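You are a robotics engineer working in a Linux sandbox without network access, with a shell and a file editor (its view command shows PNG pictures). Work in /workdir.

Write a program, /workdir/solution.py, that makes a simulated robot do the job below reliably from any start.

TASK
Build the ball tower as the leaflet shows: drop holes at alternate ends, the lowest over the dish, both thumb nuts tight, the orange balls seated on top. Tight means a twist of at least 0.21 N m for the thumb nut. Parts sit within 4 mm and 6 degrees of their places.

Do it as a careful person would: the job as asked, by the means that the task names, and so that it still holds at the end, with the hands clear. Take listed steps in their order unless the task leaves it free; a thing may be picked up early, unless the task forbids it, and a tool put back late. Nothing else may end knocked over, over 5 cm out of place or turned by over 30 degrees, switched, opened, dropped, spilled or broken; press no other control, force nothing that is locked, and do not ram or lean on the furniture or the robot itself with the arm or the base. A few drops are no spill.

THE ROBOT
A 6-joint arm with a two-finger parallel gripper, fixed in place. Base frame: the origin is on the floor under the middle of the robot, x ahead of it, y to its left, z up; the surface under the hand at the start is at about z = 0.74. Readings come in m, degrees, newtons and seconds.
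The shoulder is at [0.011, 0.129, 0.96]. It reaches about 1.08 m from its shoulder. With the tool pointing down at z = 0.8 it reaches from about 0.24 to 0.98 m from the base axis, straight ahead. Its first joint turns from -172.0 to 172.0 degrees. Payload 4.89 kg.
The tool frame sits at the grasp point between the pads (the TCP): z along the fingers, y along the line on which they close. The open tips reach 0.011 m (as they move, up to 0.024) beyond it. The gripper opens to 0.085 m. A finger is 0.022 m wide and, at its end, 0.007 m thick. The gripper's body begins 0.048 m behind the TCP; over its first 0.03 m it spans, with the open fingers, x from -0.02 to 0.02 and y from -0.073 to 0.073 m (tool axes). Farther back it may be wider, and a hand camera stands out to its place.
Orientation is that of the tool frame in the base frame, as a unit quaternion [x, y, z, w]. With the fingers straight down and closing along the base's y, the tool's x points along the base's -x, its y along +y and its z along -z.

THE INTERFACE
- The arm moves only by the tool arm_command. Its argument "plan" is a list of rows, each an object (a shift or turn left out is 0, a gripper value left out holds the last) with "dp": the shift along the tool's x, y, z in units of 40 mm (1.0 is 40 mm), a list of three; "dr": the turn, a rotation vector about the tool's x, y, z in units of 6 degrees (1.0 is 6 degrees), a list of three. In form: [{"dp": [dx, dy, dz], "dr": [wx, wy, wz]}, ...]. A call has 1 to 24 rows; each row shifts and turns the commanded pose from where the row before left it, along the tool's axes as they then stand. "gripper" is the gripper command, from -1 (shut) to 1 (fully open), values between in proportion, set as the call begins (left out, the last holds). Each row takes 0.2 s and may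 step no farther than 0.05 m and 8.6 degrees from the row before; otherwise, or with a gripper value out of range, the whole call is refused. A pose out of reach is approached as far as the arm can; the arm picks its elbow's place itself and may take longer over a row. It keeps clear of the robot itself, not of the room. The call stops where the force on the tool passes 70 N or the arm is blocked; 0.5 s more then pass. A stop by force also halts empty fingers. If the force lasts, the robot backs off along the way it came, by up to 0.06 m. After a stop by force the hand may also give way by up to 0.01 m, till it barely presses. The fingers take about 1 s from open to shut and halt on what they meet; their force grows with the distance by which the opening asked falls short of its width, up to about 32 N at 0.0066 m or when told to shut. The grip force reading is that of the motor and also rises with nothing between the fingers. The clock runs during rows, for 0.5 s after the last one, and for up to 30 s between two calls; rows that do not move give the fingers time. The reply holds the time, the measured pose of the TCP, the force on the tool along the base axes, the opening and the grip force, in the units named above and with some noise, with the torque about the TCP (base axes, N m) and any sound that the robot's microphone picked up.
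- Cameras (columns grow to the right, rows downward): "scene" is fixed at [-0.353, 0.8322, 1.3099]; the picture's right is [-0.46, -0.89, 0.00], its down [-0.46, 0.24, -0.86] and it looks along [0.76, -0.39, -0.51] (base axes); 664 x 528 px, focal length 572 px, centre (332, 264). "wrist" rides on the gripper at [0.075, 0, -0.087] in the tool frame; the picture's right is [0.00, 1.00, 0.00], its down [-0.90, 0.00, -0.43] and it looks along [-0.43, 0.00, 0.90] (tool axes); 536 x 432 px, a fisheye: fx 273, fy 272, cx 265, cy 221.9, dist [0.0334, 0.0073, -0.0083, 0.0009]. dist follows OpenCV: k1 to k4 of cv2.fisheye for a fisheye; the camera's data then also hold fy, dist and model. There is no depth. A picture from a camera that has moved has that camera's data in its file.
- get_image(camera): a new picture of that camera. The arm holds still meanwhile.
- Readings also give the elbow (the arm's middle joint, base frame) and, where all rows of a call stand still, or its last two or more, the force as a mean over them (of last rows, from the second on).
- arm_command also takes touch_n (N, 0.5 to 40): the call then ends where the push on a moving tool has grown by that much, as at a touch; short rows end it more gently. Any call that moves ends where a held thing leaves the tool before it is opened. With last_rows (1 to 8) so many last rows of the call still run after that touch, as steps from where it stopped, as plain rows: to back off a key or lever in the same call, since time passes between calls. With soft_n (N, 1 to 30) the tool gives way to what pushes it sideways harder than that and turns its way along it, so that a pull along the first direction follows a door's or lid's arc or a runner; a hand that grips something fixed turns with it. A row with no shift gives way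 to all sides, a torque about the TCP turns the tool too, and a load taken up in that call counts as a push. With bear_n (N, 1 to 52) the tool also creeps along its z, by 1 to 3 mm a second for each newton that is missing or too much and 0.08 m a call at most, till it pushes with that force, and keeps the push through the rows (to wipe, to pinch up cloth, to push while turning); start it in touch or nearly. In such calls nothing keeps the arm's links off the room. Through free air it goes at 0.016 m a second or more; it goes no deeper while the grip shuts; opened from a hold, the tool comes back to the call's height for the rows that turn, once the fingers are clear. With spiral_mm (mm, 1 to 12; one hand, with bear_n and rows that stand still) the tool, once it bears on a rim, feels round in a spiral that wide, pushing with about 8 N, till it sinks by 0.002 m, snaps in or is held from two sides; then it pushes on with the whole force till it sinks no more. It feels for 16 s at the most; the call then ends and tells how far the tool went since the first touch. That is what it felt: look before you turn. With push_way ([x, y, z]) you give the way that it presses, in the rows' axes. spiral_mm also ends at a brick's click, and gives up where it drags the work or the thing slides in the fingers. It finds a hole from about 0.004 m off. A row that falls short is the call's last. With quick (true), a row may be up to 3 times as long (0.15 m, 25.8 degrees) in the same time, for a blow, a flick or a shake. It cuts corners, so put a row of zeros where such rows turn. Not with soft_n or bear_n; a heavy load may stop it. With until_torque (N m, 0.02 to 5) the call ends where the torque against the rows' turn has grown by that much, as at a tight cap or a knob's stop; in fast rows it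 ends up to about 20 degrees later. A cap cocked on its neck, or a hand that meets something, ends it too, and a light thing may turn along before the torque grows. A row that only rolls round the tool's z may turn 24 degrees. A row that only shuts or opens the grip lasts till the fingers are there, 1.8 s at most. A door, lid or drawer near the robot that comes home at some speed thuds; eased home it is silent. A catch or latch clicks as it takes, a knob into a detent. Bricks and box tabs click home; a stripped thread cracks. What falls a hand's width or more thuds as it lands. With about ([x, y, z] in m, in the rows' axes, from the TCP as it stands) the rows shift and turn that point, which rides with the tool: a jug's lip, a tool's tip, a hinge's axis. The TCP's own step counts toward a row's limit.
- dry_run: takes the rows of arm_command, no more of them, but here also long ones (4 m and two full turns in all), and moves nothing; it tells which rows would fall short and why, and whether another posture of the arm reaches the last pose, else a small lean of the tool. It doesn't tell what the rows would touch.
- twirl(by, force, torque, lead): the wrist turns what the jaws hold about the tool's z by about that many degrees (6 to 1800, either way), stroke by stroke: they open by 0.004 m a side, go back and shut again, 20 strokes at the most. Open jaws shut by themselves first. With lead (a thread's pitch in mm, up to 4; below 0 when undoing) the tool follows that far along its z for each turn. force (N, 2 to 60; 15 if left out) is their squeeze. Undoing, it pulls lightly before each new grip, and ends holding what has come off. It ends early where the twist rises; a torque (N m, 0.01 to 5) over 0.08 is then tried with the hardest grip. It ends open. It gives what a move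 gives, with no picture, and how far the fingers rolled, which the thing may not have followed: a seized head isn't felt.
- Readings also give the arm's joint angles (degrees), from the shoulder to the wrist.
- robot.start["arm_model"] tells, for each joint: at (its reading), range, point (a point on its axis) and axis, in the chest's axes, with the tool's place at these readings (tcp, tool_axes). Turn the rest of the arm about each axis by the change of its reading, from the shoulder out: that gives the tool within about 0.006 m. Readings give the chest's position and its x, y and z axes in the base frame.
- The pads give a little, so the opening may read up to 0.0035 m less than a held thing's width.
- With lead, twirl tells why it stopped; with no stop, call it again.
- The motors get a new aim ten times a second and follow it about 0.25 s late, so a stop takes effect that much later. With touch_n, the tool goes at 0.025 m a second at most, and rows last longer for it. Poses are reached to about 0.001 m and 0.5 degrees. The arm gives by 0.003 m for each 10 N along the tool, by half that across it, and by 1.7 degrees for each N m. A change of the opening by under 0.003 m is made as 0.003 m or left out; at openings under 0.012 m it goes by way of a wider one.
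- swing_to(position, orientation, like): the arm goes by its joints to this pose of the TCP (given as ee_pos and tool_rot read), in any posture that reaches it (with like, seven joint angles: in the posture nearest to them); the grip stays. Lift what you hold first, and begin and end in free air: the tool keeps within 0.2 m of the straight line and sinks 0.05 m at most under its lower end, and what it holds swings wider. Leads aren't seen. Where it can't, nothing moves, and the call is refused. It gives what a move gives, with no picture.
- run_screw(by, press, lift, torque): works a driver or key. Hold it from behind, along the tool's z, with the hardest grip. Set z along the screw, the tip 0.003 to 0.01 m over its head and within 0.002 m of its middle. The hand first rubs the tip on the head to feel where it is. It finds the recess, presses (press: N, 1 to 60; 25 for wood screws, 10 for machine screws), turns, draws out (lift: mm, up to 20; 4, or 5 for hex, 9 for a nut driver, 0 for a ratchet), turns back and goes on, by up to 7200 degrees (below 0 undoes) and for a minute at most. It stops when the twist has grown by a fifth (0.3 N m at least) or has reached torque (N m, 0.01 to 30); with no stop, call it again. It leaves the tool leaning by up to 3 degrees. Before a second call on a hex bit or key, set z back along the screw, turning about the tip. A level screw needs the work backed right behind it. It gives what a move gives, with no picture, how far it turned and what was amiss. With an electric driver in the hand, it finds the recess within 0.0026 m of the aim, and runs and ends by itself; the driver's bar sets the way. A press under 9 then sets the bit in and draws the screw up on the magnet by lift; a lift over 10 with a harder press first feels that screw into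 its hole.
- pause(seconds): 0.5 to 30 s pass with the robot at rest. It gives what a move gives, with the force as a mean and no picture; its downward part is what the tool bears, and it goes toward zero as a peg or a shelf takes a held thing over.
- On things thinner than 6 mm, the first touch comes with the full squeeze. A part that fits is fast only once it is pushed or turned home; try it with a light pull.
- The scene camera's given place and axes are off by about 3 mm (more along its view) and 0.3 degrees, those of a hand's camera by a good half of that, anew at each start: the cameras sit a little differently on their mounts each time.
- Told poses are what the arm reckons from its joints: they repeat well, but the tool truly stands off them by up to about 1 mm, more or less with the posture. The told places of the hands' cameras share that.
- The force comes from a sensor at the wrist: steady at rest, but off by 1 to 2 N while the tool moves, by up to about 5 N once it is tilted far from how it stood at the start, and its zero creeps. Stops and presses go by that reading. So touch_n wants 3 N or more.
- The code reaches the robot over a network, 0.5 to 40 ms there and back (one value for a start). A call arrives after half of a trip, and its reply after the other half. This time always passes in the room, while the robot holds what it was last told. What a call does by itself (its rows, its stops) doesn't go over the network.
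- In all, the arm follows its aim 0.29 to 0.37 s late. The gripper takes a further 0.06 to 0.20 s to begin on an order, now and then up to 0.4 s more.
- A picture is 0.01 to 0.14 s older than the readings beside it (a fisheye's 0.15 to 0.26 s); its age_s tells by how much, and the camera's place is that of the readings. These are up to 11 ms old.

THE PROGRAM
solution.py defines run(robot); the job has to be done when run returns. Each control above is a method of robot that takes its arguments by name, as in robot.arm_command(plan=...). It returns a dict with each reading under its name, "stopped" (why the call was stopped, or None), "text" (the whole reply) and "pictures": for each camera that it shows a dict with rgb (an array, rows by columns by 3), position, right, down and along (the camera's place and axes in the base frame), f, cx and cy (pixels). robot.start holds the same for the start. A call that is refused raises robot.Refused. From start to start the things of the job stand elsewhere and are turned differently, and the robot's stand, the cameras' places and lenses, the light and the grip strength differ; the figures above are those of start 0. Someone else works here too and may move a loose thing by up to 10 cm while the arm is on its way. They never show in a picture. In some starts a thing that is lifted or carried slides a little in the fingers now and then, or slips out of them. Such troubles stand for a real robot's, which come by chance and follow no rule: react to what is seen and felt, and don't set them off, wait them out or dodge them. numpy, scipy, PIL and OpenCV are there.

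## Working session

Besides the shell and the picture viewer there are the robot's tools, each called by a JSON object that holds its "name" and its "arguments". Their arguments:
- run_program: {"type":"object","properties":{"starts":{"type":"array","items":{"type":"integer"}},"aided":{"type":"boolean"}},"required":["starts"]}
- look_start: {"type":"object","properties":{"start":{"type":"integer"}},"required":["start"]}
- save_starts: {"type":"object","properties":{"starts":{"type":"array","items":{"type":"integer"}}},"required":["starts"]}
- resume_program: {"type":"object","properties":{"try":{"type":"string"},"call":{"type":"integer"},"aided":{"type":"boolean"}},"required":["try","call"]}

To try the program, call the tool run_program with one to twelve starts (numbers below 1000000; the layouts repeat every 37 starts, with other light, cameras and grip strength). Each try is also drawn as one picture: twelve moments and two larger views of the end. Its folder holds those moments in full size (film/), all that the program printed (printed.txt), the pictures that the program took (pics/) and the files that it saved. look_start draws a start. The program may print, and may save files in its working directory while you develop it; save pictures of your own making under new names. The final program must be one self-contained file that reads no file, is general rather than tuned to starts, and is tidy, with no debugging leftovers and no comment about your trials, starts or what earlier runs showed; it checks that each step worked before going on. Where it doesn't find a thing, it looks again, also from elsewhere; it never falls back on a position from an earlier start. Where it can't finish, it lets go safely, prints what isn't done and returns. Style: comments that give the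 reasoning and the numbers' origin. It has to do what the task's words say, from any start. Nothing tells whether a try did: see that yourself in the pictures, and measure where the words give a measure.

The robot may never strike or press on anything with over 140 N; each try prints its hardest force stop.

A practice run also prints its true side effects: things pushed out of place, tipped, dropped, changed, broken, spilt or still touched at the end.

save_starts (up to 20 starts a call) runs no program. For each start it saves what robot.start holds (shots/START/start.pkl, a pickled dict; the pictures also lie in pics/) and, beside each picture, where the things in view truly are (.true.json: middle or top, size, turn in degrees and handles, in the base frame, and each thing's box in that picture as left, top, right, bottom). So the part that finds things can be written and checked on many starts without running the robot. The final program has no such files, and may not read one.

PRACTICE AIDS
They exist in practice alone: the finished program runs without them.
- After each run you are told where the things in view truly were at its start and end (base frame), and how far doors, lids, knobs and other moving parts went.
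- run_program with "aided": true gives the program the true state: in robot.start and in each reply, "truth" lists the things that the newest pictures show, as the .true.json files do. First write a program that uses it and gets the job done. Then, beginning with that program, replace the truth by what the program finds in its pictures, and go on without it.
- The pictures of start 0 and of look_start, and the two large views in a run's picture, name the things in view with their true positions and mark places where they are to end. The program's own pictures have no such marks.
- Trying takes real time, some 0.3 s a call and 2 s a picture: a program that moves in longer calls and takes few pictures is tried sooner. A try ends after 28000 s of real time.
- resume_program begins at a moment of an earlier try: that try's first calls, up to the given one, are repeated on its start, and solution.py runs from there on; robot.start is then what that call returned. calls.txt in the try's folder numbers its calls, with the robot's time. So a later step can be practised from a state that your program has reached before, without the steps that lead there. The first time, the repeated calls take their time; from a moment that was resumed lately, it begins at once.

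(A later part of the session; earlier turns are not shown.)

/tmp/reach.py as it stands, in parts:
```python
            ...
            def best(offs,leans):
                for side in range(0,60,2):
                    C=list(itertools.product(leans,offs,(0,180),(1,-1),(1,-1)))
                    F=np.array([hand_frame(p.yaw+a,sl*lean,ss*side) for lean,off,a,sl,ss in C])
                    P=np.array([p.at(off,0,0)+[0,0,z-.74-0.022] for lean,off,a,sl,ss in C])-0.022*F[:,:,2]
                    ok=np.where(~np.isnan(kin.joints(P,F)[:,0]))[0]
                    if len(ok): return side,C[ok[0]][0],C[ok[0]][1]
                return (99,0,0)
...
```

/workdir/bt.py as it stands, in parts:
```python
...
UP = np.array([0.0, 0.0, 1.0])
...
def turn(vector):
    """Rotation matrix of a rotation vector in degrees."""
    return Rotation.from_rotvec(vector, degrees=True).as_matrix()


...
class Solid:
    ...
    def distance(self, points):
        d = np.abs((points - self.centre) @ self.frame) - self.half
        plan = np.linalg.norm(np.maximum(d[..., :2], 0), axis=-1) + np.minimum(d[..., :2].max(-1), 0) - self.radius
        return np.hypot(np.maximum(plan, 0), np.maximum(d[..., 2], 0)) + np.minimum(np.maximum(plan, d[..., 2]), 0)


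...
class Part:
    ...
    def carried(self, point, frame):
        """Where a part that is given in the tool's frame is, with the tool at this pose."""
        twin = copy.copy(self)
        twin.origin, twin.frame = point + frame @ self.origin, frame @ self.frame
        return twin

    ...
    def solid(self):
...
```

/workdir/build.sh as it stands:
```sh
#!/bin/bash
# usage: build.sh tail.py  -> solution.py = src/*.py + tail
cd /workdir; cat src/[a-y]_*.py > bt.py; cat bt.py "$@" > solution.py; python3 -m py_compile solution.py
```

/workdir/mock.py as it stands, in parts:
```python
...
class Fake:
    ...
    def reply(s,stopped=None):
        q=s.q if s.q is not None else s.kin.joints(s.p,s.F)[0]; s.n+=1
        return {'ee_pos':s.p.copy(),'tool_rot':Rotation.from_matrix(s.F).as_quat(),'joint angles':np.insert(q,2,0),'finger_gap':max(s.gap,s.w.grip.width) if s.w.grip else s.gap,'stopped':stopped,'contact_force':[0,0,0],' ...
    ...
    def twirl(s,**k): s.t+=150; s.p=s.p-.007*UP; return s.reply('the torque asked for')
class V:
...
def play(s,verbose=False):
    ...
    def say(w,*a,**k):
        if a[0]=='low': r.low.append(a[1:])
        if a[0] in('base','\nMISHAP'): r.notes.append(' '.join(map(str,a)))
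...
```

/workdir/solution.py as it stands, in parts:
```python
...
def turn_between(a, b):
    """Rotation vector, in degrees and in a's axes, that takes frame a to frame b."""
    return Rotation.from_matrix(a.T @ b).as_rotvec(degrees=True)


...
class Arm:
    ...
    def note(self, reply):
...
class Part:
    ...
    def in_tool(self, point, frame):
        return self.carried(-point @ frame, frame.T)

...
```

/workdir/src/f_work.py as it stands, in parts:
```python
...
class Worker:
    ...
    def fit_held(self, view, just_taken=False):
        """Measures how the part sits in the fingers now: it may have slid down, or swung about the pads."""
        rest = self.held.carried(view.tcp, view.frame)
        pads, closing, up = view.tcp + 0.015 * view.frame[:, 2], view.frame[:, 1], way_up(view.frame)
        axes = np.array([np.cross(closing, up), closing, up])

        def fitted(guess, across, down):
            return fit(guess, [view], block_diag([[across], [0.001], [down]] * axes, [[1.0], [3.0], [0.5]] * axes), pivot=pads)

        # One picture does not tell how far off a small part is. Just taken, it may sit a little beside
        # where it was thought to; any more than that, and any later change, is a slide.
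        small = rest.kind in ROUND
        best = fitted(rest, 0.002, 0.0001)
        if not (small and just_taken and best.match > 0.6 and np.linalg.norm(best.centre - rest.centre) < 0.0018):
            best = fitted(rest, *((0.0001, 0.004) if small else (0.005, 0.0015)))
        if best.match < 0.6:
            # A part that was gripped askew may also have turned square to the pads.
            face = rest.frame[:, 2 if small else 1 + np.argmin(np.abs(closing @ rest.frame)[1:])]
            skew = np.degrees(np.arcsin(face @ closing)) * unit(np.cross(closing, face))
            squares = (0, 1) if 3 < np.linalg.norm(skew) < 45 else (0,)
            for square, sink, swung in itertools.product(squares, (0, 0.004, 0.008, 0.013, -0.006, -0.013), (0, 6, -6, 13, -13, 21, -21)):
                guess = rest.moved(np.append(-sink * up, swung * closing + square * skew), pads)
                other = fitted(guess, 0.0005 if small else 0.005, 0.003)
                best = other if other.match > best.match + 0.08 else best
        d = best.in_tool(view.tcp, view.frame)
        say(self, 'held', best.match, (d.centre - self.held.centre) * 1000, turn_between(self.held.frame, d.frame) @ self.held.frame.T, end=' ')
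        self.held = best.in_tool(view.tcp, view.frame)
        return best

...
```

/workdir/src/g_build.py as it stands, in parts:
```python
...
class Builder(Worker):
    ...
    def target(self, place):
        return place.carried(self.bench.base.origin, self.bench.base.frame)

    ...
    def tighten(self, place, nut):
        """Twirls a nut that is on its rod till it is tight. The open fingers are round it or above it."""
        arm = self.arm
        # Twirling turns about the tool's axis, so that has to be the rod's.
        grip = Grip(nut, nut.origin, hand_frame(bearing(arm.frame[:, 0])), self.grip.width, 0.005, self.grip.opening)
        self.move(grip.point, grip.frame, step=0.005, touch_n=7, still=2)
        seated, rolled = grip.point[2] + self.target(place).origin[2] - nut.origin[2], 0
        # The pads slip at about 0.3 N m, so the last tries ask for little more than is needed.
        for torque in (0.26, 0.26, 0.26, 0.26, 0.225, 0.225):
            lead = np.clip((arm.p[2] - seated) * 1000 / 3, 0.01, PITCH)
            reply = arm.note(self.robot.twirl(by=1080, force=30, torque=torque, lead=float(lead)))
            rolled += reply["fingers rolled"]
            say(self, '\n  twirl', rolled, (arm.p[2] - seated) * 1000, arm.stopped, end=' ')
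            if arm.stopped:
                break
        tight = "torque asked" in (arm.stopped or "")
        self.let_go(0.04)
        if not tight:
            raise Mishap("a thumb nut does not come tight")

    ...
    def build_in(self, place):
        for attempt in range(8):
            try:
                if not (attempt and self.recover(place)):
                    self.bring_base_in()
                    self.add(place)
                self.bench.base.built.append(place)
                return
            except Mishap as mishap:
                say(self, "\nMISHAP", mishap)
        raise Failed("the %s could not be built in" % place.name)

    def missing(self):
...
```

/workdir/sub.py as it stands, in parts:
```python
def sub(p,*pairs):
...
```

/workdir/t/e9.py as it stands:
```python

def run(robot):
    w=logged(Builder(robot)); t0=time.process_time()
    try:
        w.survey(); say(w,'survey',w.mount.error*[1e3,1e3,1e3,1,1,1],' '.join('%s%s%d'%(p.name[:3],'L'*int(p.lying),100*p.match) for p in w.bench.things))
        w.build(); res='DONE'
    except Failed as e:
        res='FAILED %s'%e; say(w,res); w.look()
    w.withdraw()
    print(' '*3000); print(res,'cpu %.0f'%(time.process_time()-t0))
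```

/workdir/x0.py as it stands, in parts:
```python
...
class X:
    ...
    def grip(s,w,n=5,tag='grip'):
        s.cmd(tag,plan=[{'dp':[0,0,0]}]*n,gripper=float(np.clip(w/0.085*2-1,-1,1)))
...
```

```bash
cd /workdir && cat sub.py && python3 - <<'E'
from sub import sub
sub('src/f_work.py',
("""        d = best.in_tool(view.tcp, view.frame)
        say(self, 'held', best.match, (d.centre - self.held.centre) * 1000, turn_between(self.held.frame, d.frame) @ self.held.frame.T, end=' ')
""","""        say(self, 'held', best.match, (best.centre - rest.centre) @ view.frame * 1000, turn_between(rest.frame, best.frame) @ self.held.frame.T, end=' ')
"""))
sub('src/g_build.py',
("""        seated, rolled = grip.point[2] + self.target(place).origin[2] - nut.origin[2], 0
""","""        seated = grip.point[2] + self.target(place).origin[2] - nut.origin[2]
"""),
("""            reply = arm.note(self.robot.twirl(by=1080, force=30, torque=torque, lead=float(lead)))
            rolled += reply["fingers rolled"]
            say(self, '\\n  twirl', rolled, (arm""","""            arm.note(self.robot.twirl(by=1080, force=30, torque=torque, lead=float(lead)))
            say(self, '\\n  twirl', arm.reply["fingers rolled"], (arm"""),
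("""            except Mishap as mishap:
                say(self, "\\nMISHAP", mishap)
""","""            except Mishap as mishap:
                print("Trying again, since %s." % mishap)
                say(self, "MISHAP")
"""))
E
cat > final.sh <<'E'
#!/bin/bash
# the finished program: the sources without the say() lines
cd /workdir; cat src/[a-z]_*.py | grep -v '^ *say(self' > solution.py; python3 -m py_compile solution.py && python3 -m pyflakes solution.py; grep -n 'say(' solution.py; wc -l solution.py
E
chmod +x final.sh; ./final.sh; cat lg.sh log.sh; cat mock.py; cat off.py
```

```text
def sub(p,*pairs):
    s=open(p).read()
    for a,b in pairs:
        if isinstance(a,tuple):
            i=s.index(a[0]); j=s.index(a[1],i) if a[1] else len(s); s=s[:i]+b+s[j:]
        else:
            assert s.count(a)==1,(p,a,s.count(a)); s=s.replace(a,b)
    open(p,'w').write(s)
2075 solution.py
#!/bin/bash
# only the eventful lines of a run
./log.sh $1 0 400 2000 | python3 -c "
import sys,re
n=int('${2:-420}')
for l in sys.stdin:
    big=[m for m in re.findall(r'held [\d.]+ \[([^\]]*)\]',l) if max(abs(float(x)) for x in m.split())>2.2]
    if re.search(r'MISHAP|FAILED|heard|missing|gone|level|put|\[the|on rod|base \[|DONE',l) or big:
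        l=re.sub(r'held ([\d.]+) \[([^\]]*)\] \[([^\]]*)\]',lambda m:m.group(0) if max(abs(float(x)) for x in (m.group(2)+' '+m.group(3)).split())>2.2 else 'h'+m.group(1),l)
        l=re.sub(r' down [-\d.]+ \[[^\]]*\](?! STOP)','',l); l=re.sub(r'settle \d \[[^\]]*\] [-\d.]+','st',l); l=re.sub(r'array|ease \[[^\]]*\]','',l)
        print(re.sub(' +',' ',l.rstrip())[:n])
"
#!/bin/bash
# compact log of a run folder
python3 - "$@" <<'P'
import sys,re,glob
t=open(sorted(glob.glob('/workdir/runs/%s*/printed.txt'%sys.argv[1]),key=len)[0]).read()
t=re.sub(r'[ \t]+',' ',t); t=re.sub(r'\[ ','[',t); t=re.sub(r' \]',']',t); t=re.sub(r'\n ?(down|twirl|SEATED)',r' \1',t); t=t.replace(' True','').replace('False','STOP')
t=re.sub(r'(-?\d+\.\d)\d(?=[ \]])',lambda m:m.group(0) if 0<=float(m.group(0))<1 and 0 else m.group(0),t)
t=re.sub(r'\[([^\[\]a-z]*)\]',lambda m:'['+' '.join('%.1f'%float(x) if not re.fullmatch(r'-?\d+\.',x) else x[:-1] for x in m.group(1).split()).replace('-0.0','0').replace('0.0','0')+']' if 'SEATED' not in t[max(0,m.start()-16):m.start()] and ',' not in m.group(1) else m.group(0),t)
L=[l for l in t.split('\n') if l.strip()]
a,b=(int(sys.argv[2]) if len(sys.argv)>2 else 0),(int(sys.argv[3]) if len(sys.argv)>3 else None)
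for i,l in list(enumerate(L))[a:b]: print(i,l[:int(sys.argv[4]) if len(sys.argv)>4 else 900])
P
"""Planning only: an ideal robot and ideal eyes, on saved surveys."""
import sys,time,off,bt
from off import *
class Refused(Exception): pass
class Fake:
    Refused=Refused
    def __init__(s,st):
        s.start=st; s.kin=Kinematics(st); s.p=np.array(st['ee_pos']); s.F=Rotation.from_quat(st['tool_rot']).as_matrix(); s.gap=.085; s.t=0; s.w=None; s.worst=(1,1); s.n=0; s.q=None; s.notes=[]
    def reply(s,stopped=None):
        q=s.q if s.q is not None else s.kin.joints(s.p,s.F)[0]; s.n+=1
        return {'ee_pos':s.p.copy(),'tool_rot':Rotation.from_matrix(s.F).as_quat(),'joint angles':np.insert(q,2,0),'finger_gap':max(s.gap,s.w.grip.width) if s.w.grip else s.gap,'stopped':stopped,'contact_force':[0,0,0],'torque':[0,0,0],'time_s':s.t,'fingers rolled':1080,'grasp_force':0}
    def arm_command(s,plan,gripper=None,**k):
        if gripper is not None: s.gap=(gripper+1)/2*.085
        Q=[]
        for r in plan:
            dp=np.array(r.get('dp',[0,0,0]))*.04; dr=np.array(r.get('dr',[0,0,0]))*6
            if np.linalg.norm(dp)>.05 or np.linalg.norm(dr)>8.6: s.notes.append('REFUSED')
            s.p=s.p+s.F@dp; s.F=s.F@turn(dr); s.t+=.2; q=s.kin.joints(s.p,s.F)[0]
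            if np.isnan(q[0]): s.notes.append('short@'+s.w.now)
            else: s.q=q; Q.append(q)
        s.t+=.5
        if Q:
            h,a=clearance(s.kin,np.array(Q),hand_balls(max(s.gap,s.w.grip.width if s.w.grip else 0)),s.w.bench.base.solids()[:2]+[p.solid() for p in s.w.bench.things if p.kind=='leaflet'])
            if min(h.min(),a.min())<.002: s.notes.append('near %.0f/%.0f@%s'%(h.min()*1000,a.min()*1000,s.w.now))
        return s.reply()
    def twirl(s,**k): s.t+=150; s.p=s.p-.007*UP; return s.reply('the torque asked for')
class V:
    def without(s,p): return s
    glare=None
def same(part,*a,**k):
    r=part.moved(np.zeros(6)); r.match=1; return r
def play(s,verbose=False):
    Vs,F=survey_data(s); st=pickle.load(open(f'shots/{s%37}/start.pkl','rb')); r=Fake(st); w=Builder(r); r.w=w; r.low=[]; w.now='start'
    w.bench.base=Tower([p for p in F if p.kind=='base'][0]); w.bench.things=[p for p in F if p.kind!='base']; w.bench.note_clutter(Vs)
    def look():
        v=V(); v.tcp,v.frame=w.arm.p,w.arm.frame; return v
    w.look=look; w.find_base=lambda: w.views_of_base(); keep=bt.fit,bt.refit,bt.find; bt.fit=bt.refit=same; bt.find=lambda *a,**k:[]
    def say(w,*a,**k):
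        if a[0]=='low': r.low.append(a[1:])
        if a[0] in('base','\nMISHAP'): r.notes.append(' '.join(map(str,a)))
    bt.say=say
    take=w.take; add=w.add
    def t(part,grip):
        z=grip.frame[:,2]; lean=np.degrees(np.arcsin(grip.frame[2,0])); side=np.degrees(np.arcsin(grip.frame[2,1]))
        if verbose or abs(lean)>20 or abs(side)>1 or part.lying: r.notes.append('%s%s(%.0f,%.0f%s)'%(part.name[:4],'L'*int(part.lying),lean,side,'W'*int(grip.width<.01)))
        take(part,grip)
    def a(place): w.now=place.name[:4]; add(place)
    pd=w.put_down
    def p(*a): r.notes.append('down'); pd(*a)
    w.take,w.add,w.put_down=t,a,p; t0=time.time(); w.arm.line([*w.arm.p[:2],TRAVEL])
    try: w.build(); res='ok'
    except Failed as e: res='FAILED '+str(e)
    finally: bt.fit,bt.refit,bt.find=keep
    notes=[n for i,n in enumerate(r.notes) if n not in r.notes[max(0,i-1):i]]
    print(s,'L%d'%(s%37),res,'%.0fs cpu%.0f'%(r.t,time.time()-t0),'low %d mean %d rest %d max %d'%(len(r.low),*np.mean(r.low,0),np.max(r.low,0)[1]),*notes,flush=True); return w
if __name__=='__main__':
    for s in (map(int,sys.argv[1:]) if sys.argv[1:] else sorted(allsurveys(),key=lambda s:s%37)): play(s)
import pickle,glob
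from bt import *
from tab2 import things
from mont import mont
np.set_printoptions(precision=2,suppress=True,linewidth=200)
KIND={'tow':'base','cat':'dish','met':'spacer','red':'ramp','yel':'ramp','gre':'ramp','blu':'ramp','top':'bar','ora':'ball'}
def truth_parts(s):
    out=[]
    for t in things(s%37):
        k=KIND[t['name'][:3]]; c=np.array(t['centre'])
        if t['tilt']>45: continue
        z=TABLE if t['foot_top_z'][0]<0.743 else t['foot_top_z'][0]
        out.append(Part(k,[c[0],c[1],z],turn([0,0,t['yaw']]),t['name'].split()[0] if k=='ramp' else k))
    return out
def loadviews(s,run='008'):
    log,t=pickle.load(open(f'runs/{run}_start{s}/log.pkl','rb')); mount=Mount(); V=[]
    for tag,pic,p,F,gap in log:
        v=View(pic,p,gap,mount); v.tag=tag; V.append(v)
    return V,mount,t
def draw(view,parts,k=3,box=None,mask=False):
    im=view.data['rgb'][:,:,::-1].copy()
    if mask: im[view.free==0]=im[view.free==0]//2+np.array([90,0,60],np.uint8)
    im=cv2.resize(im,None,fx=k,fy=k,interpolation=cv2.INTER_CUBIC)
    for p in parts:
        rows=p.outline((view.eye-p.origin)@p.frame)
        for u in view.project(p.at(rows[:,:3])): cv2.circle(im,tuple(np.int32((u+.5)*k*8-4)),8,(255,255,0),-1,cv2.LINE_AA,3)
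    if box is not None:
        c=(view.project(np.array(box[0]))+.5)*k; im=cv2.getRectSubPix(im,(box[1],box[2]),(float(c[0]),float(c[1])))
    return im
def near_views(part,V,maxang=40):
    out=[]
    for v in V:
        d=v.eye-part.origin
        if np.degrees(np.arctan2(np.hypot(*d[:2]),d[2]))<maxang and v.shows(v.project(part.origin)): out.append(v)
    return out
def calviews(s,tags='sb'):
    V,mount,_=loadviews(s); mount.set(pickle.load(open('/tmp/mounts.pkl','rb'))[s])
    return [v for v in V if v.tag in tags]
def fitdims(make,x0,items,scale,reaches=(4,2.5,2,1.5,1.5,1.5,1.5)):
    """make(x)-> outline fn; items: (part, views); parts refit on the table"""
    x=np.array(x0,float); parts=[Part('tmp',p.origin,p.frame) for p,_ in items]; n=len(x)
    for reach in reaches:
        N=np.eye(n+3*len(parts))*.3; R=np.zeros(len(N)); ms=[]
        for i,(p,(_,W)) in enumerate(zip(parts,items)):
            idx=np.r_[:n,n+3*i:n+3*i+3]
            for v in W:
                def px(xx,pp):
                    return v.project(pp.at(make(xx)((v.eye-p.origin)@p.frame)[:,:3]))
                OUTLINES['tmp']=make(x); rows=make(x)((v.eye-p.origin)@p.frame)
                e=find_edges(p,v,reach)
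                if not len(e[0]): continue
                sel=[np.argmin(np.linalg.norm(rows[:,:3]-q,axis=1)) for q in e[0]]
                p0=px(x,p); cols=[px(x+1e-3*scale*d,p) for d in np.eye(n)]+[px(x,p.moved(1e-3*w)) for w in ON_TABLE]
                if any(c.shape!=p0.shape for c in cols): continue
                w=edge_weights(e,reach); J=np.column_stack([np.sum((c-p0)[sel]*e[1],1)/1e-3 for c in cols])*w[:,None]; r=np.sum((p0[sel]-e[2])*e[1],1)*w
                N[np.ix_(idx,idx)]+=J.T@J; R[idx]+=J.T@r
        d=-np.linalg.solve(N,R); x+=d[:n]*scale; parts=[p.moved(d[n+3*i:n+3*i+3]@ON_TABLE) for i,p in enumerate(parts)]
    OUTLINES['tmp']=make(x)
    return x,parts,np.array([match(p,W) for p,(_,W) in zip(parts,items)])
def surveys():
    out={}
    for f in sorted(glob.glob('/workdir/runs/0[14][12]_start*/log.pkl')): out[int(f.split('start')[1].split('/')[0])]=f
    return out
def rawviews(f):
    log,_=pickle.load(open(f,'rb')); mount=Mount(log[0][1],log[0][2],log[0][3]); V=[]
    for tag,pic,p,F,gap in log:
        v=View(pic,p,gap,mount); v.tag=tag; V.append(v)
    return V,mount
def report(s,F):
    T=things(s%37)
    def ok(p):
        t=min(T,key=lambda t:np.hypot(*(p.centre-t['centre'])[:2])); d=np.hypot(*(p.centre-t['centre'])[:2])
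        if d>.005: return '?' if p.kind not in('board','leaflet','funnel','nut') else ''
        if p.kind in BOXES and abs(wrap(p.yaw-t['yaw']))>3 or p.kind=='ramp' and p.name not in t['name'] or p.kind in ROUND and abs(p.centre[2]-t['centre'][2])>.002: return '!'
        return ''
    return ' '.join('%s%s%s%d'%(p.name[:3],'L'*int(p.lying),ok(p),100*p.match) for p in F)
def found(f):
    mount,L=pickle.load(open(f.replace('log.pkl','found.pkl'),'rb')); F=[]
    for k,o,fr,n,m in L: F.append(Part(k,o,fr,n)); F[-1].match=m
    return mount,F

def allsurveys():
    S=surveys(); S.update({s:f'/workdir/runs/008_start{s}/log.pkl' for s in (0,5,8,9,12,13,16,30)}); return S
def survey_data(s):
    f=allsurveys()[s]; V,mount=rawviews(f); m,F=found(f); mount.set(m); return [v for v in V if v.tag in 'sb'],F
def runview(run,i):
    pic,p,F,gap,st=pickle.load(open(sorted(glob.glob(f'/workdir/runs/{run}*/view%03d.pkl'%i),key=len)[0],'rb')); m=st['mount']; pic['rgb']=cv2.imdecode(pic['rgb'],1)
    M=Mount.__new__(Mount); M.told_place,M.told_axes=m[1:]; M.set(m[0]); v=View(pic,p,gap,M); v.st=st
    v.held=st['held'] and Part(*st['held']).carried(p,F); v.base=st['base'] and Tower(Part(*st['base'])); v.things=[Part(*d) for d in st['things']]
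    if v.base: v.base.built=leaflet_places()[:st['built']]
    v.gap=gap; return v
def dots(im,view,P,k,col=(0,255,255)):
    for u in view.project(np.reshape(P,(-1,3))): cv2.circle(im,tuple(np.int32((u+.5)*k*8-4)),8,col,-1,cv2.LINE_AA,3)
def crop(im,view,P,k,w,h):
    c=(view.project(np.array(P))+.5)*k; return cv2.getRectSubPix(im,(w,h),(float(c[0]),float(c[1])))
python3.13: No module named pyflakes
```

```bash
cd /workdir && cat > t/m2.py <<'E'
"""how much of each carry is high: mock play, path length with the part above z=.87 and farther than .2 from the base"""
import sys; sys.path.insert(0,'/workdir')
import mock,bt
from mock import *
orig=Fake.arm_command
def ac(s,plan,gripper=None,**k):
    p,F=s.p.copy(),s.F.copy()
    for r in plan:
        dp=np.array(r.get('dp',[0,0,0]))*.04; p=p+F@dp; F=F@turn(np.array(r.get('dr',[0,0,0]))*6)
        if s.w.held:
            c=s.w.held.carried(p,F).centre; d=s.w.bench.base.solid().distance(c*[1,1,0]+.75*UP)
            s.__dict__.setdefault('H',[]).append((c[2]>.87,np.hypot(*(F@dp)[:2]),d,s.w.held.kind))
    return orig(s,plan,gripper,**k)
Fake.arm_command=ac
import io,contextlib
for s in map(int,sys.argv[1:]):
    with contextlib.redirect_stdout(io.StringIO()) as o: w=play(s)
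    H=w.robot.H; print(o.getvalue()[:60].strip(),'| high way %.2f low way %.2f high rows %d far-high way %.2f'%(sum(h[1] for h in H if h[0]),sum(h[1] for h in H if not h[0]),sum(h[0] for h in H),sum(h[1] for h in H if h[0] and h[2]>.15)),flush=True)
E
python3 t/m2.py 0 56 62 68 & python3 t/m2.py 38 39 40 41; wait
```

```text
0 L0 ok 1060s cpu13 low 15 mean 195 rest 121 max 190 spacL(4 | high way 4.78 low way 3.12 high rows 1125 far-high way 0.23
38 L1 ok 1073s cpu13 low 20 mean 235 rest 123 max 188 bar(0, | high way 4.15 low way 4.86 high rows 1070 far-high way 0.00
39 L2 ok 1044s cpu9 low 19 mean 188 rest 162 max 287 down | high way 4.43 low way 3.79 high rows 1086 far-high way 0.10
56 L19 ok 1046s cpu11 low 12 mean 145 rest 190 max 314 down | high way 6.08 low way 1.99 high rows 1146 far-high way 0.92
40 L3 ok 1077s cpu12 low 17 mean 227 rest 128 max 180 down | high way 4.41 low way 4.13 high rows 1150 far-high way 0.22
62 L25 ok 1059s cpu12 low 14 mean 206 rest 145 max 233 spac( | high way 4.63 low way 3.08 high rows 1161 far-high way 0.37
68 L31 ok 1028s cpu9 low 14 mean 197 rest 156 max 226 bar(24 | high way 4.62 low way 2.97 high rows 1105 far-high way 0.24
41 L4 ok 1096s cpu12 low 19 mean 251 rest 119 max 202 bar(0, | high way 4.07 low way 4.99 high rows 1097 far-high way 0.03
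```

```bash
cd /workdir && ./build.sh t/dev.py t/e9.py
```

```text
(no output)
```

{"name": "run_program", "arguments": {"starts": [41,8,60,64,71,0], "aided": true}}

```text
start 41: the program ran to its end; ended at 882 s after 454 calls; force stops 0; side effects: none; picture: runs/043_start41/film.png
truly, at the start (base frame, m): tower base middle [0.577, 0.508, 0.851], turned -45.0 degrees; catch dish middle [0.428, 0.89, 0.748], turned -134.0 degrees; metal spacer middle [0.467, 0.487, 0.752], turned 156.0 degrees; metal spacer middle [0.253, 0.803, 0.752], turned -121.0 degrees; red tower ramp middle [0.805, 0.282, 0.747], turned -51.0 degrees; metal spacer middle [0.75, 0.594, 0.752], turned 33.0 degrees; metal spacer middle [0.272, 0.6, 0.752], turned 81.0 degrees; yellow tower ramp middle [0.867, 0.417, 0.747], turned -45.0 degrees; metal spacer middle [0.518, 0.663, 0.752], turned 2.0 degrees; metal spacer middle [0.399, 0.648, 0.76], turned -135.0 degrees; green tower ramp middle [0.605, 0.232, 0.747], turned 120.0 degrees; metal spacer middle [0.602, 0.76, 0.752], turned -88.0 degrees; metal spacer middle [0.199, 0.824, 0.752], turned 55.0 degrees; blue tower ramp middle [0.834, 0.345, 0.747], turned 134.0 degrees; top bar middle [0.964, 0.501, 0.754], turned -72.0 degrees; orange ball middle [0.381, 0.854, 0.749], turned -83.0 degrees
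truly, at the end (base frame, m): tower base middle [0.577, 0.508, 0.851], turned -45.0 degrees; catch dish middle [0.625, 0.461, 0.769], turned 151.0 degrees; metal spacer middle [0.501, 0.585, 0.773], turned 173.0 degrees; metal spacer middle [0.501, 0.585, 0.851], turned -136.0 degrees; red tower ramp middle [0.578, 0.509, 0.792], turned -46.0 degrees; metal spacer middle [0.501, 0.586, 0.89], turned -42.0 degrees; metal spacer middle [0.653, 0.432, 0.773], turned 62.0 degrees; yellow tower ramp middle [0.578, 0.508, 0.831], turned 135.0 degrees; metal spacer middle [0.653, 0.431, 0.812], turned 21.0 degrees; metal spacer middle [0.502, 0.586, 0.812], turned -135.0 degrees; green tower ramp middle [0.578, 0.508, 0.87], turned -45.0 degrees; metal spacer middle [0.652, 0.431, 0.89], turned -97.0 degrees; metal spacer middle [0.653, 0.431, 0.851], turned -1.0 degrees; blue tower ramp middle [0.578, 0.508, 0.909], turned 135.0 degrees; top bar middle [0.975, 0.494, 0.754], turned -76.0 degrees; orange ball middle [0.381, 0.854, 0.749], turned -83.0 degrees
                                                                                                                                                                                                                                                                                                                                                                                                                                                                                                                                                                                                                                                                                                                                                                                                                                                                                                                                                                                                                                                                                                                                                                                                                                                                                                                                                                              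                                                                                                                                                                                                                                                                                                                                                                                                                                                                                                                                                                                                                                                                                                                                                                                                                                                                                                                                                                                                                                                                                                                                                                                  
FAILED no bar is to be seen cpu 41

start 8: the program ran to its end; ended at 1041 s after 531 calls; force stops 0; side effects: none; picture: runs/043_start8/film.png
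truly, at the start (base frame, m): tower base middle [0.624, 0.438, 0.851], turned -57.0 degrees; catch dish middle [0.514, 0.779, 0.748], turned -53.0 degrees; metal spacer middle [0.248, 0.612, 0.752], turned -16.0 degrees; metal spacer middle [0.498, 0.853, 0.752], turned 119.0 degrees; red tower ramp middle [0.892, 0.208, 0.747], turned 132.0 degrees; metal spacer middle [0.686, 0.572, 0.752], turned -73.0 degrees; metal spacer middle [0.447, 0.817, 0.752], turned -120.0 degrees; yellow tower ramp middle [0.955, 0.307, 0.747], turned 147.0 degrees; metal spacer middle [0.392, 0.421, 0.752], turned 67.0 degrees; metal spacer middle [0.633, 0.675, 0.752], turned -170.0 degrees; green tower ramp middle [0.816, 0.208, 0.747], turned 136.0 degrees; metal spacer middle [0.397, 0.725, 0.748], turned 47.0 degrees; metal spacer middle [0.542, 0.363, 0.752], turned -85.0 degrees; blue tower ramp middle [0.612, 0.182, 0.747], turned 162.0 degrees; top bar middle [0.988, 0.508, 0.754], turned -75.0 degrees; orange ball middle [0.227, 0.689, 0.749], turned -54.0 degrees
truly, at the end (base frame, m): 
                                                                                                                                                                                                                                                                                                                                                                                                                                                                                                                                                                                                                                                                                                                                                                                                                                                                                                                                                                                                                                                                                                                                                                                                                                                                                                                                    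                                                                                                                                                                                                                                                                                                                                                                                                                                                                                                                                                                                                                                                                                                                                                                                                                                                                                                                                                                                                                                                                                                                                                                                                                            
FAILED no bar is to be seen cpu 45

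start 60: the program crashed; ended at 916 s after 429 calls; force stops 0; side effects: none; picture: runs/043_start60/film.png
truly, at the start (base frame, m): tower base middle [0.645, 0.453, 0.851], turned -47.0 degrees; catch dish middle [0.521, 0.835, 0.748], turned -52.0 degrees; metal spacer middle [0.636, 0.595, 0.752], turned 23.0 degrees; metal spacer middle [0.418, 0.508, 0.752], turned -128.0 degrees; red tower ramp middle [0.878, 0.295, 0.747], turned -57.0 degrees; metal spacer middle [0.403, 0.78, 0.752], turned 169.0 degrees; metal spacer middle [0.662, 0.314, 0.752], turned 114.0 degrees; yellow tower ramp middle [0.928, 0.387, 0.747], turned -46.0 degrees; metal spacer middle [0.311, 0.671, 0.752], turned 89.0 degrees; metal spacer middle [0.383, 0.544, 0.752], turned 26.0 degrees; green tower ramp middle [0.832, 0.196, 0.747], turned 137.0 degrees; metal spacer middle [0.754, 0.541, 0.752], turned 110.0 degrees; metal spacer middle [0.555, 0.33, 0.752], turned 146.0 degrees; blue tower ramp middle [0.772, 0.117, 0.747], turned -50.0 degrees; top bar middle [0.938, 0.515, 0.754], turned 142.0 degrees; orange ball middle [0.41, 0.64, 0.755], turned 136.0 degrees
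truly, at the end (base frame, m): tower base middle [0.645, 0.452, 0.851], turned -47.0 degrees; catch dish middle [0.691, 0.403, 0.769], turned -84.0 degrees; metal spacer middle [0.718, 0.373, 0.851], turned -9.0 degrees; red tower ramp middle [0.645, 0.452, 0.792], turned -47.0 degrees; metal spacer middle [0.571, 0.531, 0.89], turned 97.0 degrees; metal spacer middle [0.718, 0.373, 0.812], turned 133.0 degrees; yellow tower ramp middle [0.645, 0.453, 0.831], turned 133.0 degrees; metal spacer middle [0.571, 0.531, 0.851], turned 65.0 degrees; metal spacer middle [0.571, 0.531, 0.812], turned 6.0 degrees; green tower ramp middle [0.645, 0.453, 0.87], turned -47.0 degrees; metal spacer middle [0.718, 0.373, 0.89], turned -141.0 degrees; metal spacer middle [0.571, 0.532, 0.773], turned 154.0 degrees; blue tower ramp middle [0.645, 0.452, 0.909], turned 133.0 degrees; top bar middle [0.741, 0.223, 0.754], turned 0.0 degrees; orange ball middle [0.41, 0.64, 0.755], turned 136.0 degrees; orange ball middle [0.445, 0.607, 0.755], turned 136.0 degrees
^^^
  File "solution.py", line 2056, in build_in
    self.add(place)
    ~~~~~~~~^^^^^^^
  File "solution.py", line 1977, in add
    {"spacer": self.add_threaded, "ramp": self.add_threaded, "bar": self.add_threaded,
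    ~~~~~~~~~~~~~~~~~~~~~~~~~~~~~~~~~~~~~~~~~~~~~~~~~~~~~~~~~~~~~~~~~~~~~~~~~~~~~~~~~~
     "nut": self.add_nut, "funnel": self.add_funnel}.get(place.kind, self.add_loose)(place)
     ~~~~~~~~~~~~~~~~~~~~~~~~~~~~~~~~~~~~~~~~~~~~~~~~~~~~~~~~~~~~~~~~~~~~~~~~~~~~~~~^^^^^^^
  File "solution.py", line 1899, in add_threaded
    self.thread(self.fetch(place, rise))
                ~~~~~~~~~~^^^^^^^^^^^^^
  File "solution.py", line 1775, in fetch
    self.bring_near(parts, grip_for)
    ~~~~~~~~~~~~~~~^^^^^^^^^^^^^^^^^
  File "solution.py", line 1711, in bring_near
    self.put_down(spots)
    ~~~~~~~~~~~~~^^^^^^^
  File "solution.py", line 1664, in put_down
    self.review(self.views_round(spot.centre))
    ~~~~~~~~~~~^^^^^^^^^^^^^^^^^^^^^^^^^^^^^^^
  File "solution.py", line 1571, in review
    finds = find({kind: missing + 2}, views if on_top else past_tower, known, supports=supports, fallen=True)
  File "solution.py", line 1114, in find
    fitted = best_first(best_first(refit(pose, seen_in(pose)) for pose in poses)[0]
                        for poses in places if seen_in(poses[0]) and not taken(poses[0]))
  File "solution.py", line 1031, in best_first
    return sorted(parts, key=lambda part: -part.match)
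  File "solution.py", line 1114, in <genexpr>
    fitted = best_first(best_first(refit(pose, seen_in(pose)) for pose in poses)[0]
                        ~~~~~~~~~~^^^^^^^^^^^^^^^^^^^^^^^^^^^^^^^^^^^^^^^^^^^^^^
  File "solution.py", line 1031, in best_first
    return sorted(parts, key=lambda part: -part.match)
  File "solution.py", line 1114, in <genexpr>
    fitted = best_first(best_first(refit(pose, seen_in(pose)) for pose in poses)[0]
                                   ~~~~~^^^^^^^^^^^^^^^^^^^^^
  File "solution.py", line 1013, in refit
    return fit(part, views, reaches=(16, 12, 8, 6, 4, 2.5) if part.kind == "leaflet" else (8, 5, 3, 2, 1.5, 1.5))
  File "solution.py", line 828, in fit
    rows = np.vstack(rows)
    return _nx.concatenate(arrs, 0, dtype=dtype, casting=casting)
           ~~~~~~~~~~~~~~~^^^^^^^^^^^^^^^^^^^^^^^^^^^^^^^^^^^^^^^
ValueError: need at least one array to concatenate

start 64: the program ran to its end; ended at 1617 s after 609 calls; force stops 0; side effects: none; picture: runs/043_start64/film.png
truly, at the start (base frame, m): tower base middle [0.696, 0.166, 0.851], turned -40.0 degrees; catch dish middle [0.488, 0.776, 0.748], turned -43.0 degrees; metal spacer middle [0.47, 0.541, 0.76], turned 14.0 degrees; metal spacer middle [0.431, 0.756, 0.752], turned -51.0 degrees; red tower ramp middle [0.886, 0.229, 0.747], turned -49.0 degrees; metal spacer middle [0.504, 0.275, 0.752], turned 115.0 degrees; metal spacer middle [0.55, 0.313, 0.752], turned 87.0 degrees; yellow tower ramp middle [1.032, 0.293, 0.747], turned -45.0 degrees; metal spacer middle [0.548, 0.765, 0.752], turned 130.0 degrees; metal spacer middle [0.656, 0.446, 0.752], turned 154.0 degrees; green tower ramp middle [0.845, 0.178, 0.747], turned 134.0 degrees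; metal spacer middle [0.783, 0.539, 0.752], turned 22.0 degrees; metal spacer middle [0.629, 0.501, 0.752], turned -119.0 degrees; blue tower ramp middle [0.967, 0.253, 0.747], turned 140.0 degrees; top bar middle [0.972, 0.472, 0.754], turned -33.0 degrees; orange ball middle [0.287, 0.625, 0.749], turned 121.0 degrees
truly, at the end (base frame, m): tower base middle [0.695, 0.166, 0.851], turned -40.0 degrees; catch dish middle [0.747, 0.122, 0.769], turned 45.0 degrees; metal spacer middle [0.612, 0.235, 0.812], turned 9.0 degrees; metal spacer middle [0.778, 0.096, 0.851], turned -73.0 degrees; red tower ramp middle [0.695, 0.166, 0.792], turned -40.0 degrees; metal spacer middle [0.613, 0.235, 0.773], turned 141.0 degrees; yellow tower ramp middle [0.696, 0.165, 0.831], turned 140.0 degrees; metal spacer middle [0.778, 0.096, 0.89], turned 71.0 degrees; metal spacer middle [0.777, 0.096, 0.812], turned 75.0 degrees; green tower ramp middle [0.696, 0.166, 0.87], turned -40.0 degrees; metal spacer middle [0.613, 0.235, 0.89], turned -17.0 degrees; metal spacer middle [0.613, 0.235, 0.851], turned -140.0 degrees; blue tower ramp middle [0.695, 0.166, 0.909], turned 140.0 degrees; top bar middle [0.696, 0.165, 0.931], turned -40.0 degrees; orange ball middle [0.648, 0.205, 0.951], turned 26.0 degrees; orange ball middle [0.679, 0.179, 0.951], turned 100.0 degrees
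                                                                                                                                                                                                                                                                                                                                                                                                                                                                                                                                                                                                                                                                                                                                                                                                                                                                                                                                                                                                                                                                                                                                                                                                                                                                                                                                                                                                                                                                                                                                                                                                                                                                                                                                                                                                                                                                                                                                                                                                                                                                                                                                                                                                                                                                                                                                                                                                                                                                                                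                                                                                       
DONE cpu 49

start 71: the program ran to its end; ended at 798 s after 422 calls; force stops 0; side effects: none; picture: runs/043_start71/film.png
truly, at the start (base frame, m): tower base middle [0.59, 0.429, 0.851], turned -41.0 degrees; catch dish middle [0.445, 0.835, 0.748], turned -170.0 degrees; metal spacer middle [0.458, 0.521, 0.752], turned -172.0 degrees; metal spacer middle [0.412, 0.369, 0.752], turned 118.0 degrees; red tower ramp middle [0.798, 0.231, 0.747], turned -49.0 degrees; metal spacer middle [0.391, 0.433, 0.752], turned 166.0 degrees; metal spacer middle [0.605, 0.298, 0.752], turned 52.0 degrees; yellow tower ramp middle [0.848, 0.392, 0.747], turned -43.0 degrees; metal spacer middle [0.237, 0.739, 0.752], turned 142.0 degrees; metal spacer middle [0.484, 0.374, 0.752], turned 152.0 degrees; green tower ramp middle [0.659, 0.131, 0.747], turned -47.0 degrees; metal spacer middle [0.387, 0.602, 0.76], turned 155.0 degrees; metal spacer middle [0.352, 0.784, 0.752], turned 46.0 degrees; blue tower ramp middle [1.014, 0.458, 0.747], turned -63.0 degrees; top bar middle [0.995, 0.339, 0.754], turned 138.0 degrees; orange ball middle [0.261, 0.62, 0.749], turned -30.0 degrees
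truly, at the end (base frame, m): tower base middle [0.59, 0.428, 0.851], turned -41.0 degrees; catch dish middle [0.642, 0.384, 0.769], turned -37.0 degrees; metal spacer middle [0.508, 0.499, 0.851], turned 97.0 degrees; metal spacer middle [0.509, 0.499, 0.773], turned 144.0 degrees; red tower ramp middle [0.59, 0.429, 0.792], turned -41.0 degrees; metal spacer middle [0.672, 0.357, 0.773], turned 160.0 degrees; metal spacer middle [0.671, 0.358, 0.812], turned 33.0 degrees; yellow tower ramp middle [0.59, 0.428, 0.831], turned 139.0 degrees; metal spacer middle [0.508, 0.499, 0.89], turned 106.0 degrees; metal spacer middle [0.508, 0.499, 0.812], turned 136.0 degrees; green tower ramp middle [0.589, 0.428, 0.87], turned -41.0 degrees; metal spacer middle [0.671, 0.357, 0.851], turned 137.0 degrees; metal spacer middle [0.671, 0.358, 0.89], turned -26.0 degrees; blue tower ramp middle [1.033, 0.467, 0.757], turned -65.0 degrees; top bar middle [0.995, 0.339, 0.754], turned 138.0 degrees; orange ball middle [0.261, 0.62, 0.749], turned -30.0 degrees
                                                                                                                                                                                                                                                                                                                                                                                                                                                                                                                                                                                                                                                                                                                                                                                                                                                                                                                                                                                                                                                                                                                                                                                                                                                                                                                                                                                   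                                                                                                                                                                                                                                                                                                                                                                                                                                                                                                                                                                                                                                                                                                                                                                                                                                                                                                                                                                                                                                                                                                                                                                            
FAILED no blue is to be seen cpu 34

start 0: the program ran to its end; ended at 954 s after 466 calls; force stops 0; side effects: none; picture: runs/043_start0/film.png
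truly, at the start (base frame, m): tower base middle [0.527, 0.424, 0.851], turned -46.0 degrees; catch dish middle [0.351, 0.789, 0.748], turned 38.0 degrees; metal spacer middle [0.359, 0.61, 0.748], turned 124.0 degrees; metal spacer middle [0.269, 0.573, 0.76], turned -137.0 degrees; red tower ramp middle [0.54, 0.079, 0.747], turned -59.0 degrees; metal spacer middle [0.362, 0.368, 0.752], turned -95.0 degrees; metal spacer middle [0.614, 0.477, 0.752], turned -74.0 degrees; yellow tower ramp middle [0.788, 0.355, 0.747], turned -44.0 degrees; metal spacer middle [0.471, 0.599, 0.752], turned 177.0 degrees; metal spacer middle [0.259, 0.52, 0.76], turned 31.0 degrees; green tower ramp middle [0.682, 0.116, 0.747], turned 133.0 degrees; metal spacer middle [0.587, 0.535, 0.752], turned -3.0 degrees; metal spacer middle [0.448, 0.323, 0.752], turned 173.0 degrees; blue tower ramp middle [0.724, 0.226, 0.747], turned 129.0 degrees; top bar middle [0.837, 0.509, 0.754], turned -178.0 degrees; orange ball middle [0.16, 0.778, 0.749], turned 72.0 degrees
truly, at the end (base frame, m): tower base middle [0.527, 0.424, 0.851], turned -46.0 degrees; catch dish middle [0.574, 0.374, 0.769], turned 68.0 degrees; red tower ramp middle [0.527, 0.424, 0.792], turned -46.0 degrees; metal spacer middle [0.452, 0.502, 0.773], turned -30.0 degrees; yellow tower ramp middle [0.528, 0.423, 0.831], turned 134.0 degrees; metal spacer middle [0.453, 0.501, 0.851], turned 169.0 degrees; metal spacer middle [0.453, 0.501, 0.812], turned 4.0 degrees; green tower ramp middle [0.528, 0.424, 0.87], turned -46.0 degrees; metal spacer middle [0.453, 0.501, 0.89], turned -6.0 degrees; blue tower ramp middle [0.528, 0.423, 0.909], turned 134.0 degrees; top bar middle [0.842, 0.56, 0.754], turned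 179.0 degrees; orange ball middle [0.16, 0.778, 0.749], turned 72.0 degrees; orange ball middle [0.22, 0.589, 0.755], turned 120.0 degrees; ball hopper middle [0.433, 0.769, 0.754], turned -142.0 degrees; thumb nut middle [0.412, 0.652, 0.747], turned 41.0 degrees; thumb nut middle [0.459, 0.698, 0.747], turned 8.0 degrees
                                                                                                                                                                                                                                                                                                                                                                                                                                                                                                                                                                                                                                                                                                                                                                                                                                                                                                                                                                                                                                                                                                                                                                                                                                                                                                                                                                                                                                                                                                                                                                                                                                                                                                                                                                                                                                                                                                                                                                                                                                                                                                                                                          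                                                                                                                                                                                                                                                                                                                                                                              
FAILED the bar lies where the hand cannot get at it cpu 41
```

```bash
cd /workdir; for s in 41 8 60 64 71 0; do echo "== $s"; ./lg.sh 043_start$s 520 | tail -12; done
```

```text
== 41
16 MISHAP | t696 c339 v73
17 missing bar 1 [(([990.58, 481.17, 758.]), -90, 0.4, 15), (([883.65, 853.76, 754.]), 180, 0.36, 16)] | t728 c357 v80
19 missing bar 1 [(([974.73, 494.48, 755.56]), -66, 0.57, 25), (([218.78, 981.87, 758.]), -90, 0.37, 0)] | t764 c383 v93
21 missing bar 1 [(([991.03, 481.44, 758.]), -90, 0.36, 13), (([211.84, 975.71, 754.]), 66, 0.39, 3)] | t852 c444 v122
23 FAILED no bar is to be seen | t875 c450 v124
24 FAILED no bar is to be seen cpu 41
== 8
10 MISHAP | t426 c208 v46
11 missing spacer 1 [(([693.6 , 634.68, 752.]), 0, 0.84, 247), (([919.85, 826.95, 752.]), 0, 0.38, 8), (([246.34, 872.1 , 749.]), 90, 0.77, 3)] | t453 c224 v52
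17 take spacer 90 [45 0] 1.0 [2 0.7] gap 16.8 21.8 held 0.61 [-3.1 0.2 2.9] [0 -0.9 0] low 156 0 put 0.22 | t698 c338 v75
19 MISHAP | t706 c342 v76
20 missing spacer 1 [(([271.19, 657.42, 752.]), 0, 0.87, 156), (([418.41, 894.41, 749.]), 90, 0.76, 3), (([211.61, 827.91, 749.]), 90, 0.58, 0)] | t733 c358 v82
25 MISHAP | t871 c422 v96
26 missing bar 1 [(([1053.74, 516.4 , 754.]), 180, 0.73, 25)] | t898 c438 v102
28 missing bar 1 [(([1053.7 , 515.32, 754.]), 180, 0.79, 25), (([338.2 , 949.51, 754.]), 66, 0.44, 0)] | t935 c464 v115
30 missing bar 1 [(([1054.16, 515.28, 754.]), 180, 0.82, 25)] | t1029 c527 v145
31 FAILED no bar is to be seen | t1029 c527 v145
32 FAILED no bar is to be seen cpu 45
== 60
9 MISHAP | t345 c167 v42
10 missing ramp 1 [(([930.46, 388.42, 747.5]), 0, 0.92, 128)] | t379 c185 v49
12 take yellow 0 [0 9] 0.89 [-0.3 0.5] gap 35.2 43.0 h0.88 low 84 0 put 0.13 | t437 c209 v55
21 MISHAP | t819 c385 v87
22 missing bar 1 [(([935.47, 510.57, 760.33]), -57, 0.63, 37)] | t853 c403 v94
24 take bar 66 [-13 -33] 0.68 [-0.5 1.0] gap 8.0 44.5 held 0.75 [0.3 -1.6 1.6] [8.6 0 -2.4] low 400 0 put -1.65 | t904 c421 v98
31 w.build(); res='DONE'
51 self.put_down(spots)
53 File "solution.py", line 1664, in put_down
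57 finds = find({kind: missing + 2}, views if on_top else past_tower, known, supports=supports, fallen=True)
== 64
3 missing ramp 1 [(([844.25, 176.9 , 747.5]), 180, 0.8, 0)] | t127 c63 v25
5 missing dish 1 [(([661.02, 332.2 , 748.]), 0, 0.92, 118), (([815.35, 733.63, 748.]), 180, 0.37, 8)] | t153 c73 v29
14 take yellow 0 [-15 9] 0.86 [0.1 0.6] gap 34.8 28.4 h0.64 put 0.54 | t498 c232 v60
18 MISHAP | t626 c290 v70
19 missing spacer 1 [(([431.47, 755.84, 752.]), 0, 0.76, 25), (([282. , 826.2, 749.]), 90, 0.43, 2), (([247.4, 791.6, 749.]), 90, 0.4, 3)] | t665 c309 v77
22 take green 0 [18 0] 0.63 [0.6 -0.3] gap 34.0 27.1 h0.78 low 248 333 held 0.69 [-1.3 0 3.3] [0.1 -1.1 0.1] h0.73 sight 0.64 [-1.2 0.1] 0.46 st down 2.36 [-0.7 0.2 0.4] STOP SEATED green 0.75/0.9 | t794 c366 v90
25 take blue 0 [-32 0] 0.81 [0.2 1.3] gap 34.0 27.8 h0.63 low 59 195 h0.69 h0.69 sight 0.6 [0.6 0.8] 0.61 st down 49.89 [0.7 -0.6 0.6] STOP held 0.67 [-0.9 -0.1 -1.4] [0 -3.9 0.3] level [2.7 3.4 -0] 0.0 SEATED blue 0.78/2.2 | t958 c446 v104
26 take bar 0 [-30 9] 0.89 [0.2 1.0] gap 36.5 27.4 h0.77 put 0.77 | t993 c460 v106
27 take bar 0 [6 0] 0.85 [1.2 0.9] gap 36.0 25.1 h0.64 low 73 217 h0.64 held 0.73 [-0.1 0.1 2.3] [0 -0.3 0.1] sight 0.75 [-0.9 -1.6] 0.74 st down 0.98 [-0.2 -0.1 1.4] STOP SEATED bar 0.69/0.4 | t1056 c491 v111
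30 take ball 0 [0 0] 0.65 [-0.2 1.1] gap 18.7 25.6 held 0.75 [-1.6 0.1 2.4] [0 -21.8 0] low 466 141 h0.55 sight 0.58 [0 -1.0] rest -1.67 | t1510 c555 v122
32 take ball 0 [0 0] 0.68 [-0.1 0.7] gap 18.7 26.3 held 0.76 [-2.4 0.1 2.4] [0 -23.3 0] low 521 125 h0.57 sight 0.57 [-0.2 0.3] rest -2.17 | t1553 c575 v126
38 DONE cpu 49
== 71
6 take spacer 0 [0 0] 0.52 [-0.3 0.2] gap 17.5 30.5 held 0.49 [0 0.5 -1.1] [-0.1 -2.5 -0] low 49 122 h0.5 sight 0.8 [-0.8 0.8] 0.75 st down 6.55 [-0.2 0.3 -0.6] STOP h0.37 level [-0.2 0.3 0] -56.59 SEATED spacer 0.68/0.3 | t302 c151 v38
15 MISHAP | t652 c320 v69
16 missing ramp 1 [(([1033.99, 466.51, 757.]), -90, 0.68, 79)] | t685 c338 v76
18 missing ramp 1 [(([1033.96, 466.61, 757.]), -90, 0.68, 79)] | t721 c364 v89
19 missing ramp 1 [(([1033.98, 466.49, 757.]), -90, 0.7, 79)] | t788 c418 v116
20 FAILED no blue is to be seen | t788 c418 v116
21 FAILED no blue is to be seen cpu 34
== 0
10 take spacer 0 [18 0] 0.73 [-0.2 0.8] gap 16.8 25.4 h0.39 low 58 128 h0.45 sight 0.68 [0.2 0.2] 0.53 st down 4.75 [0.4 2.3 -0.3] STOP h0.39 level [0 0.9 -0] -58.11 SEATED spacer 0.58/0.8 | t508 c253 v56
11 take green 0 [0 0] 0.68 [-0 1.0] gap 34.0 30.0 h0.72 low 298 215 h0.69 h0.64 sight 0.58 [-0.2 -0.3] 0.59 st down 30.48 [-0.3 0.3 -0.4] STOP h0.62 level [0.2 0.1 -0] -68.14 down -0.92 [-0.6 -0.2 1.0] STOP SEATED green 0.66/1.0 | t572 c285 v62
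13 take spacer 90 [45 0] 1.0 [0 0.7] gap 16.4 26.3 held 0.5 [0.1 0.1 -0.7] [0 -6.5 0] low 90 0 put 2.28 | t634 c314 v68
16 MISHAP | t688 c340 v73
17 missing ramp 1 [(([685.11, 182.63, 747.5]), 180, 0.83, 172)] | t720 c358 v80
19 take blue 0 [0 0] 0.79 [0.1 0.3] gap 34.0 27.9 h0.73 [heard: thud] LOST at [0.7 0.2 1.0] Trying again, since the blue is not in the fingers.
20 MISHAP | t763 c376 v86
21 missing ramp 1 [(([695.75, 177.98, 747.5]), 180, 0.86, 182)] | t793 c392 v93
25 MISHAP | t885 c433 v104
26 missing bar 1 [(([841.93, 558.5 , 754.]), 180, 0.7, 84)] | t919 c451 v111
28 FAILED the bar lies where the hand cannot get at it | t941 c460 v115
29 FAILED the bar lies where the hand cannot get at it cpu 41
```

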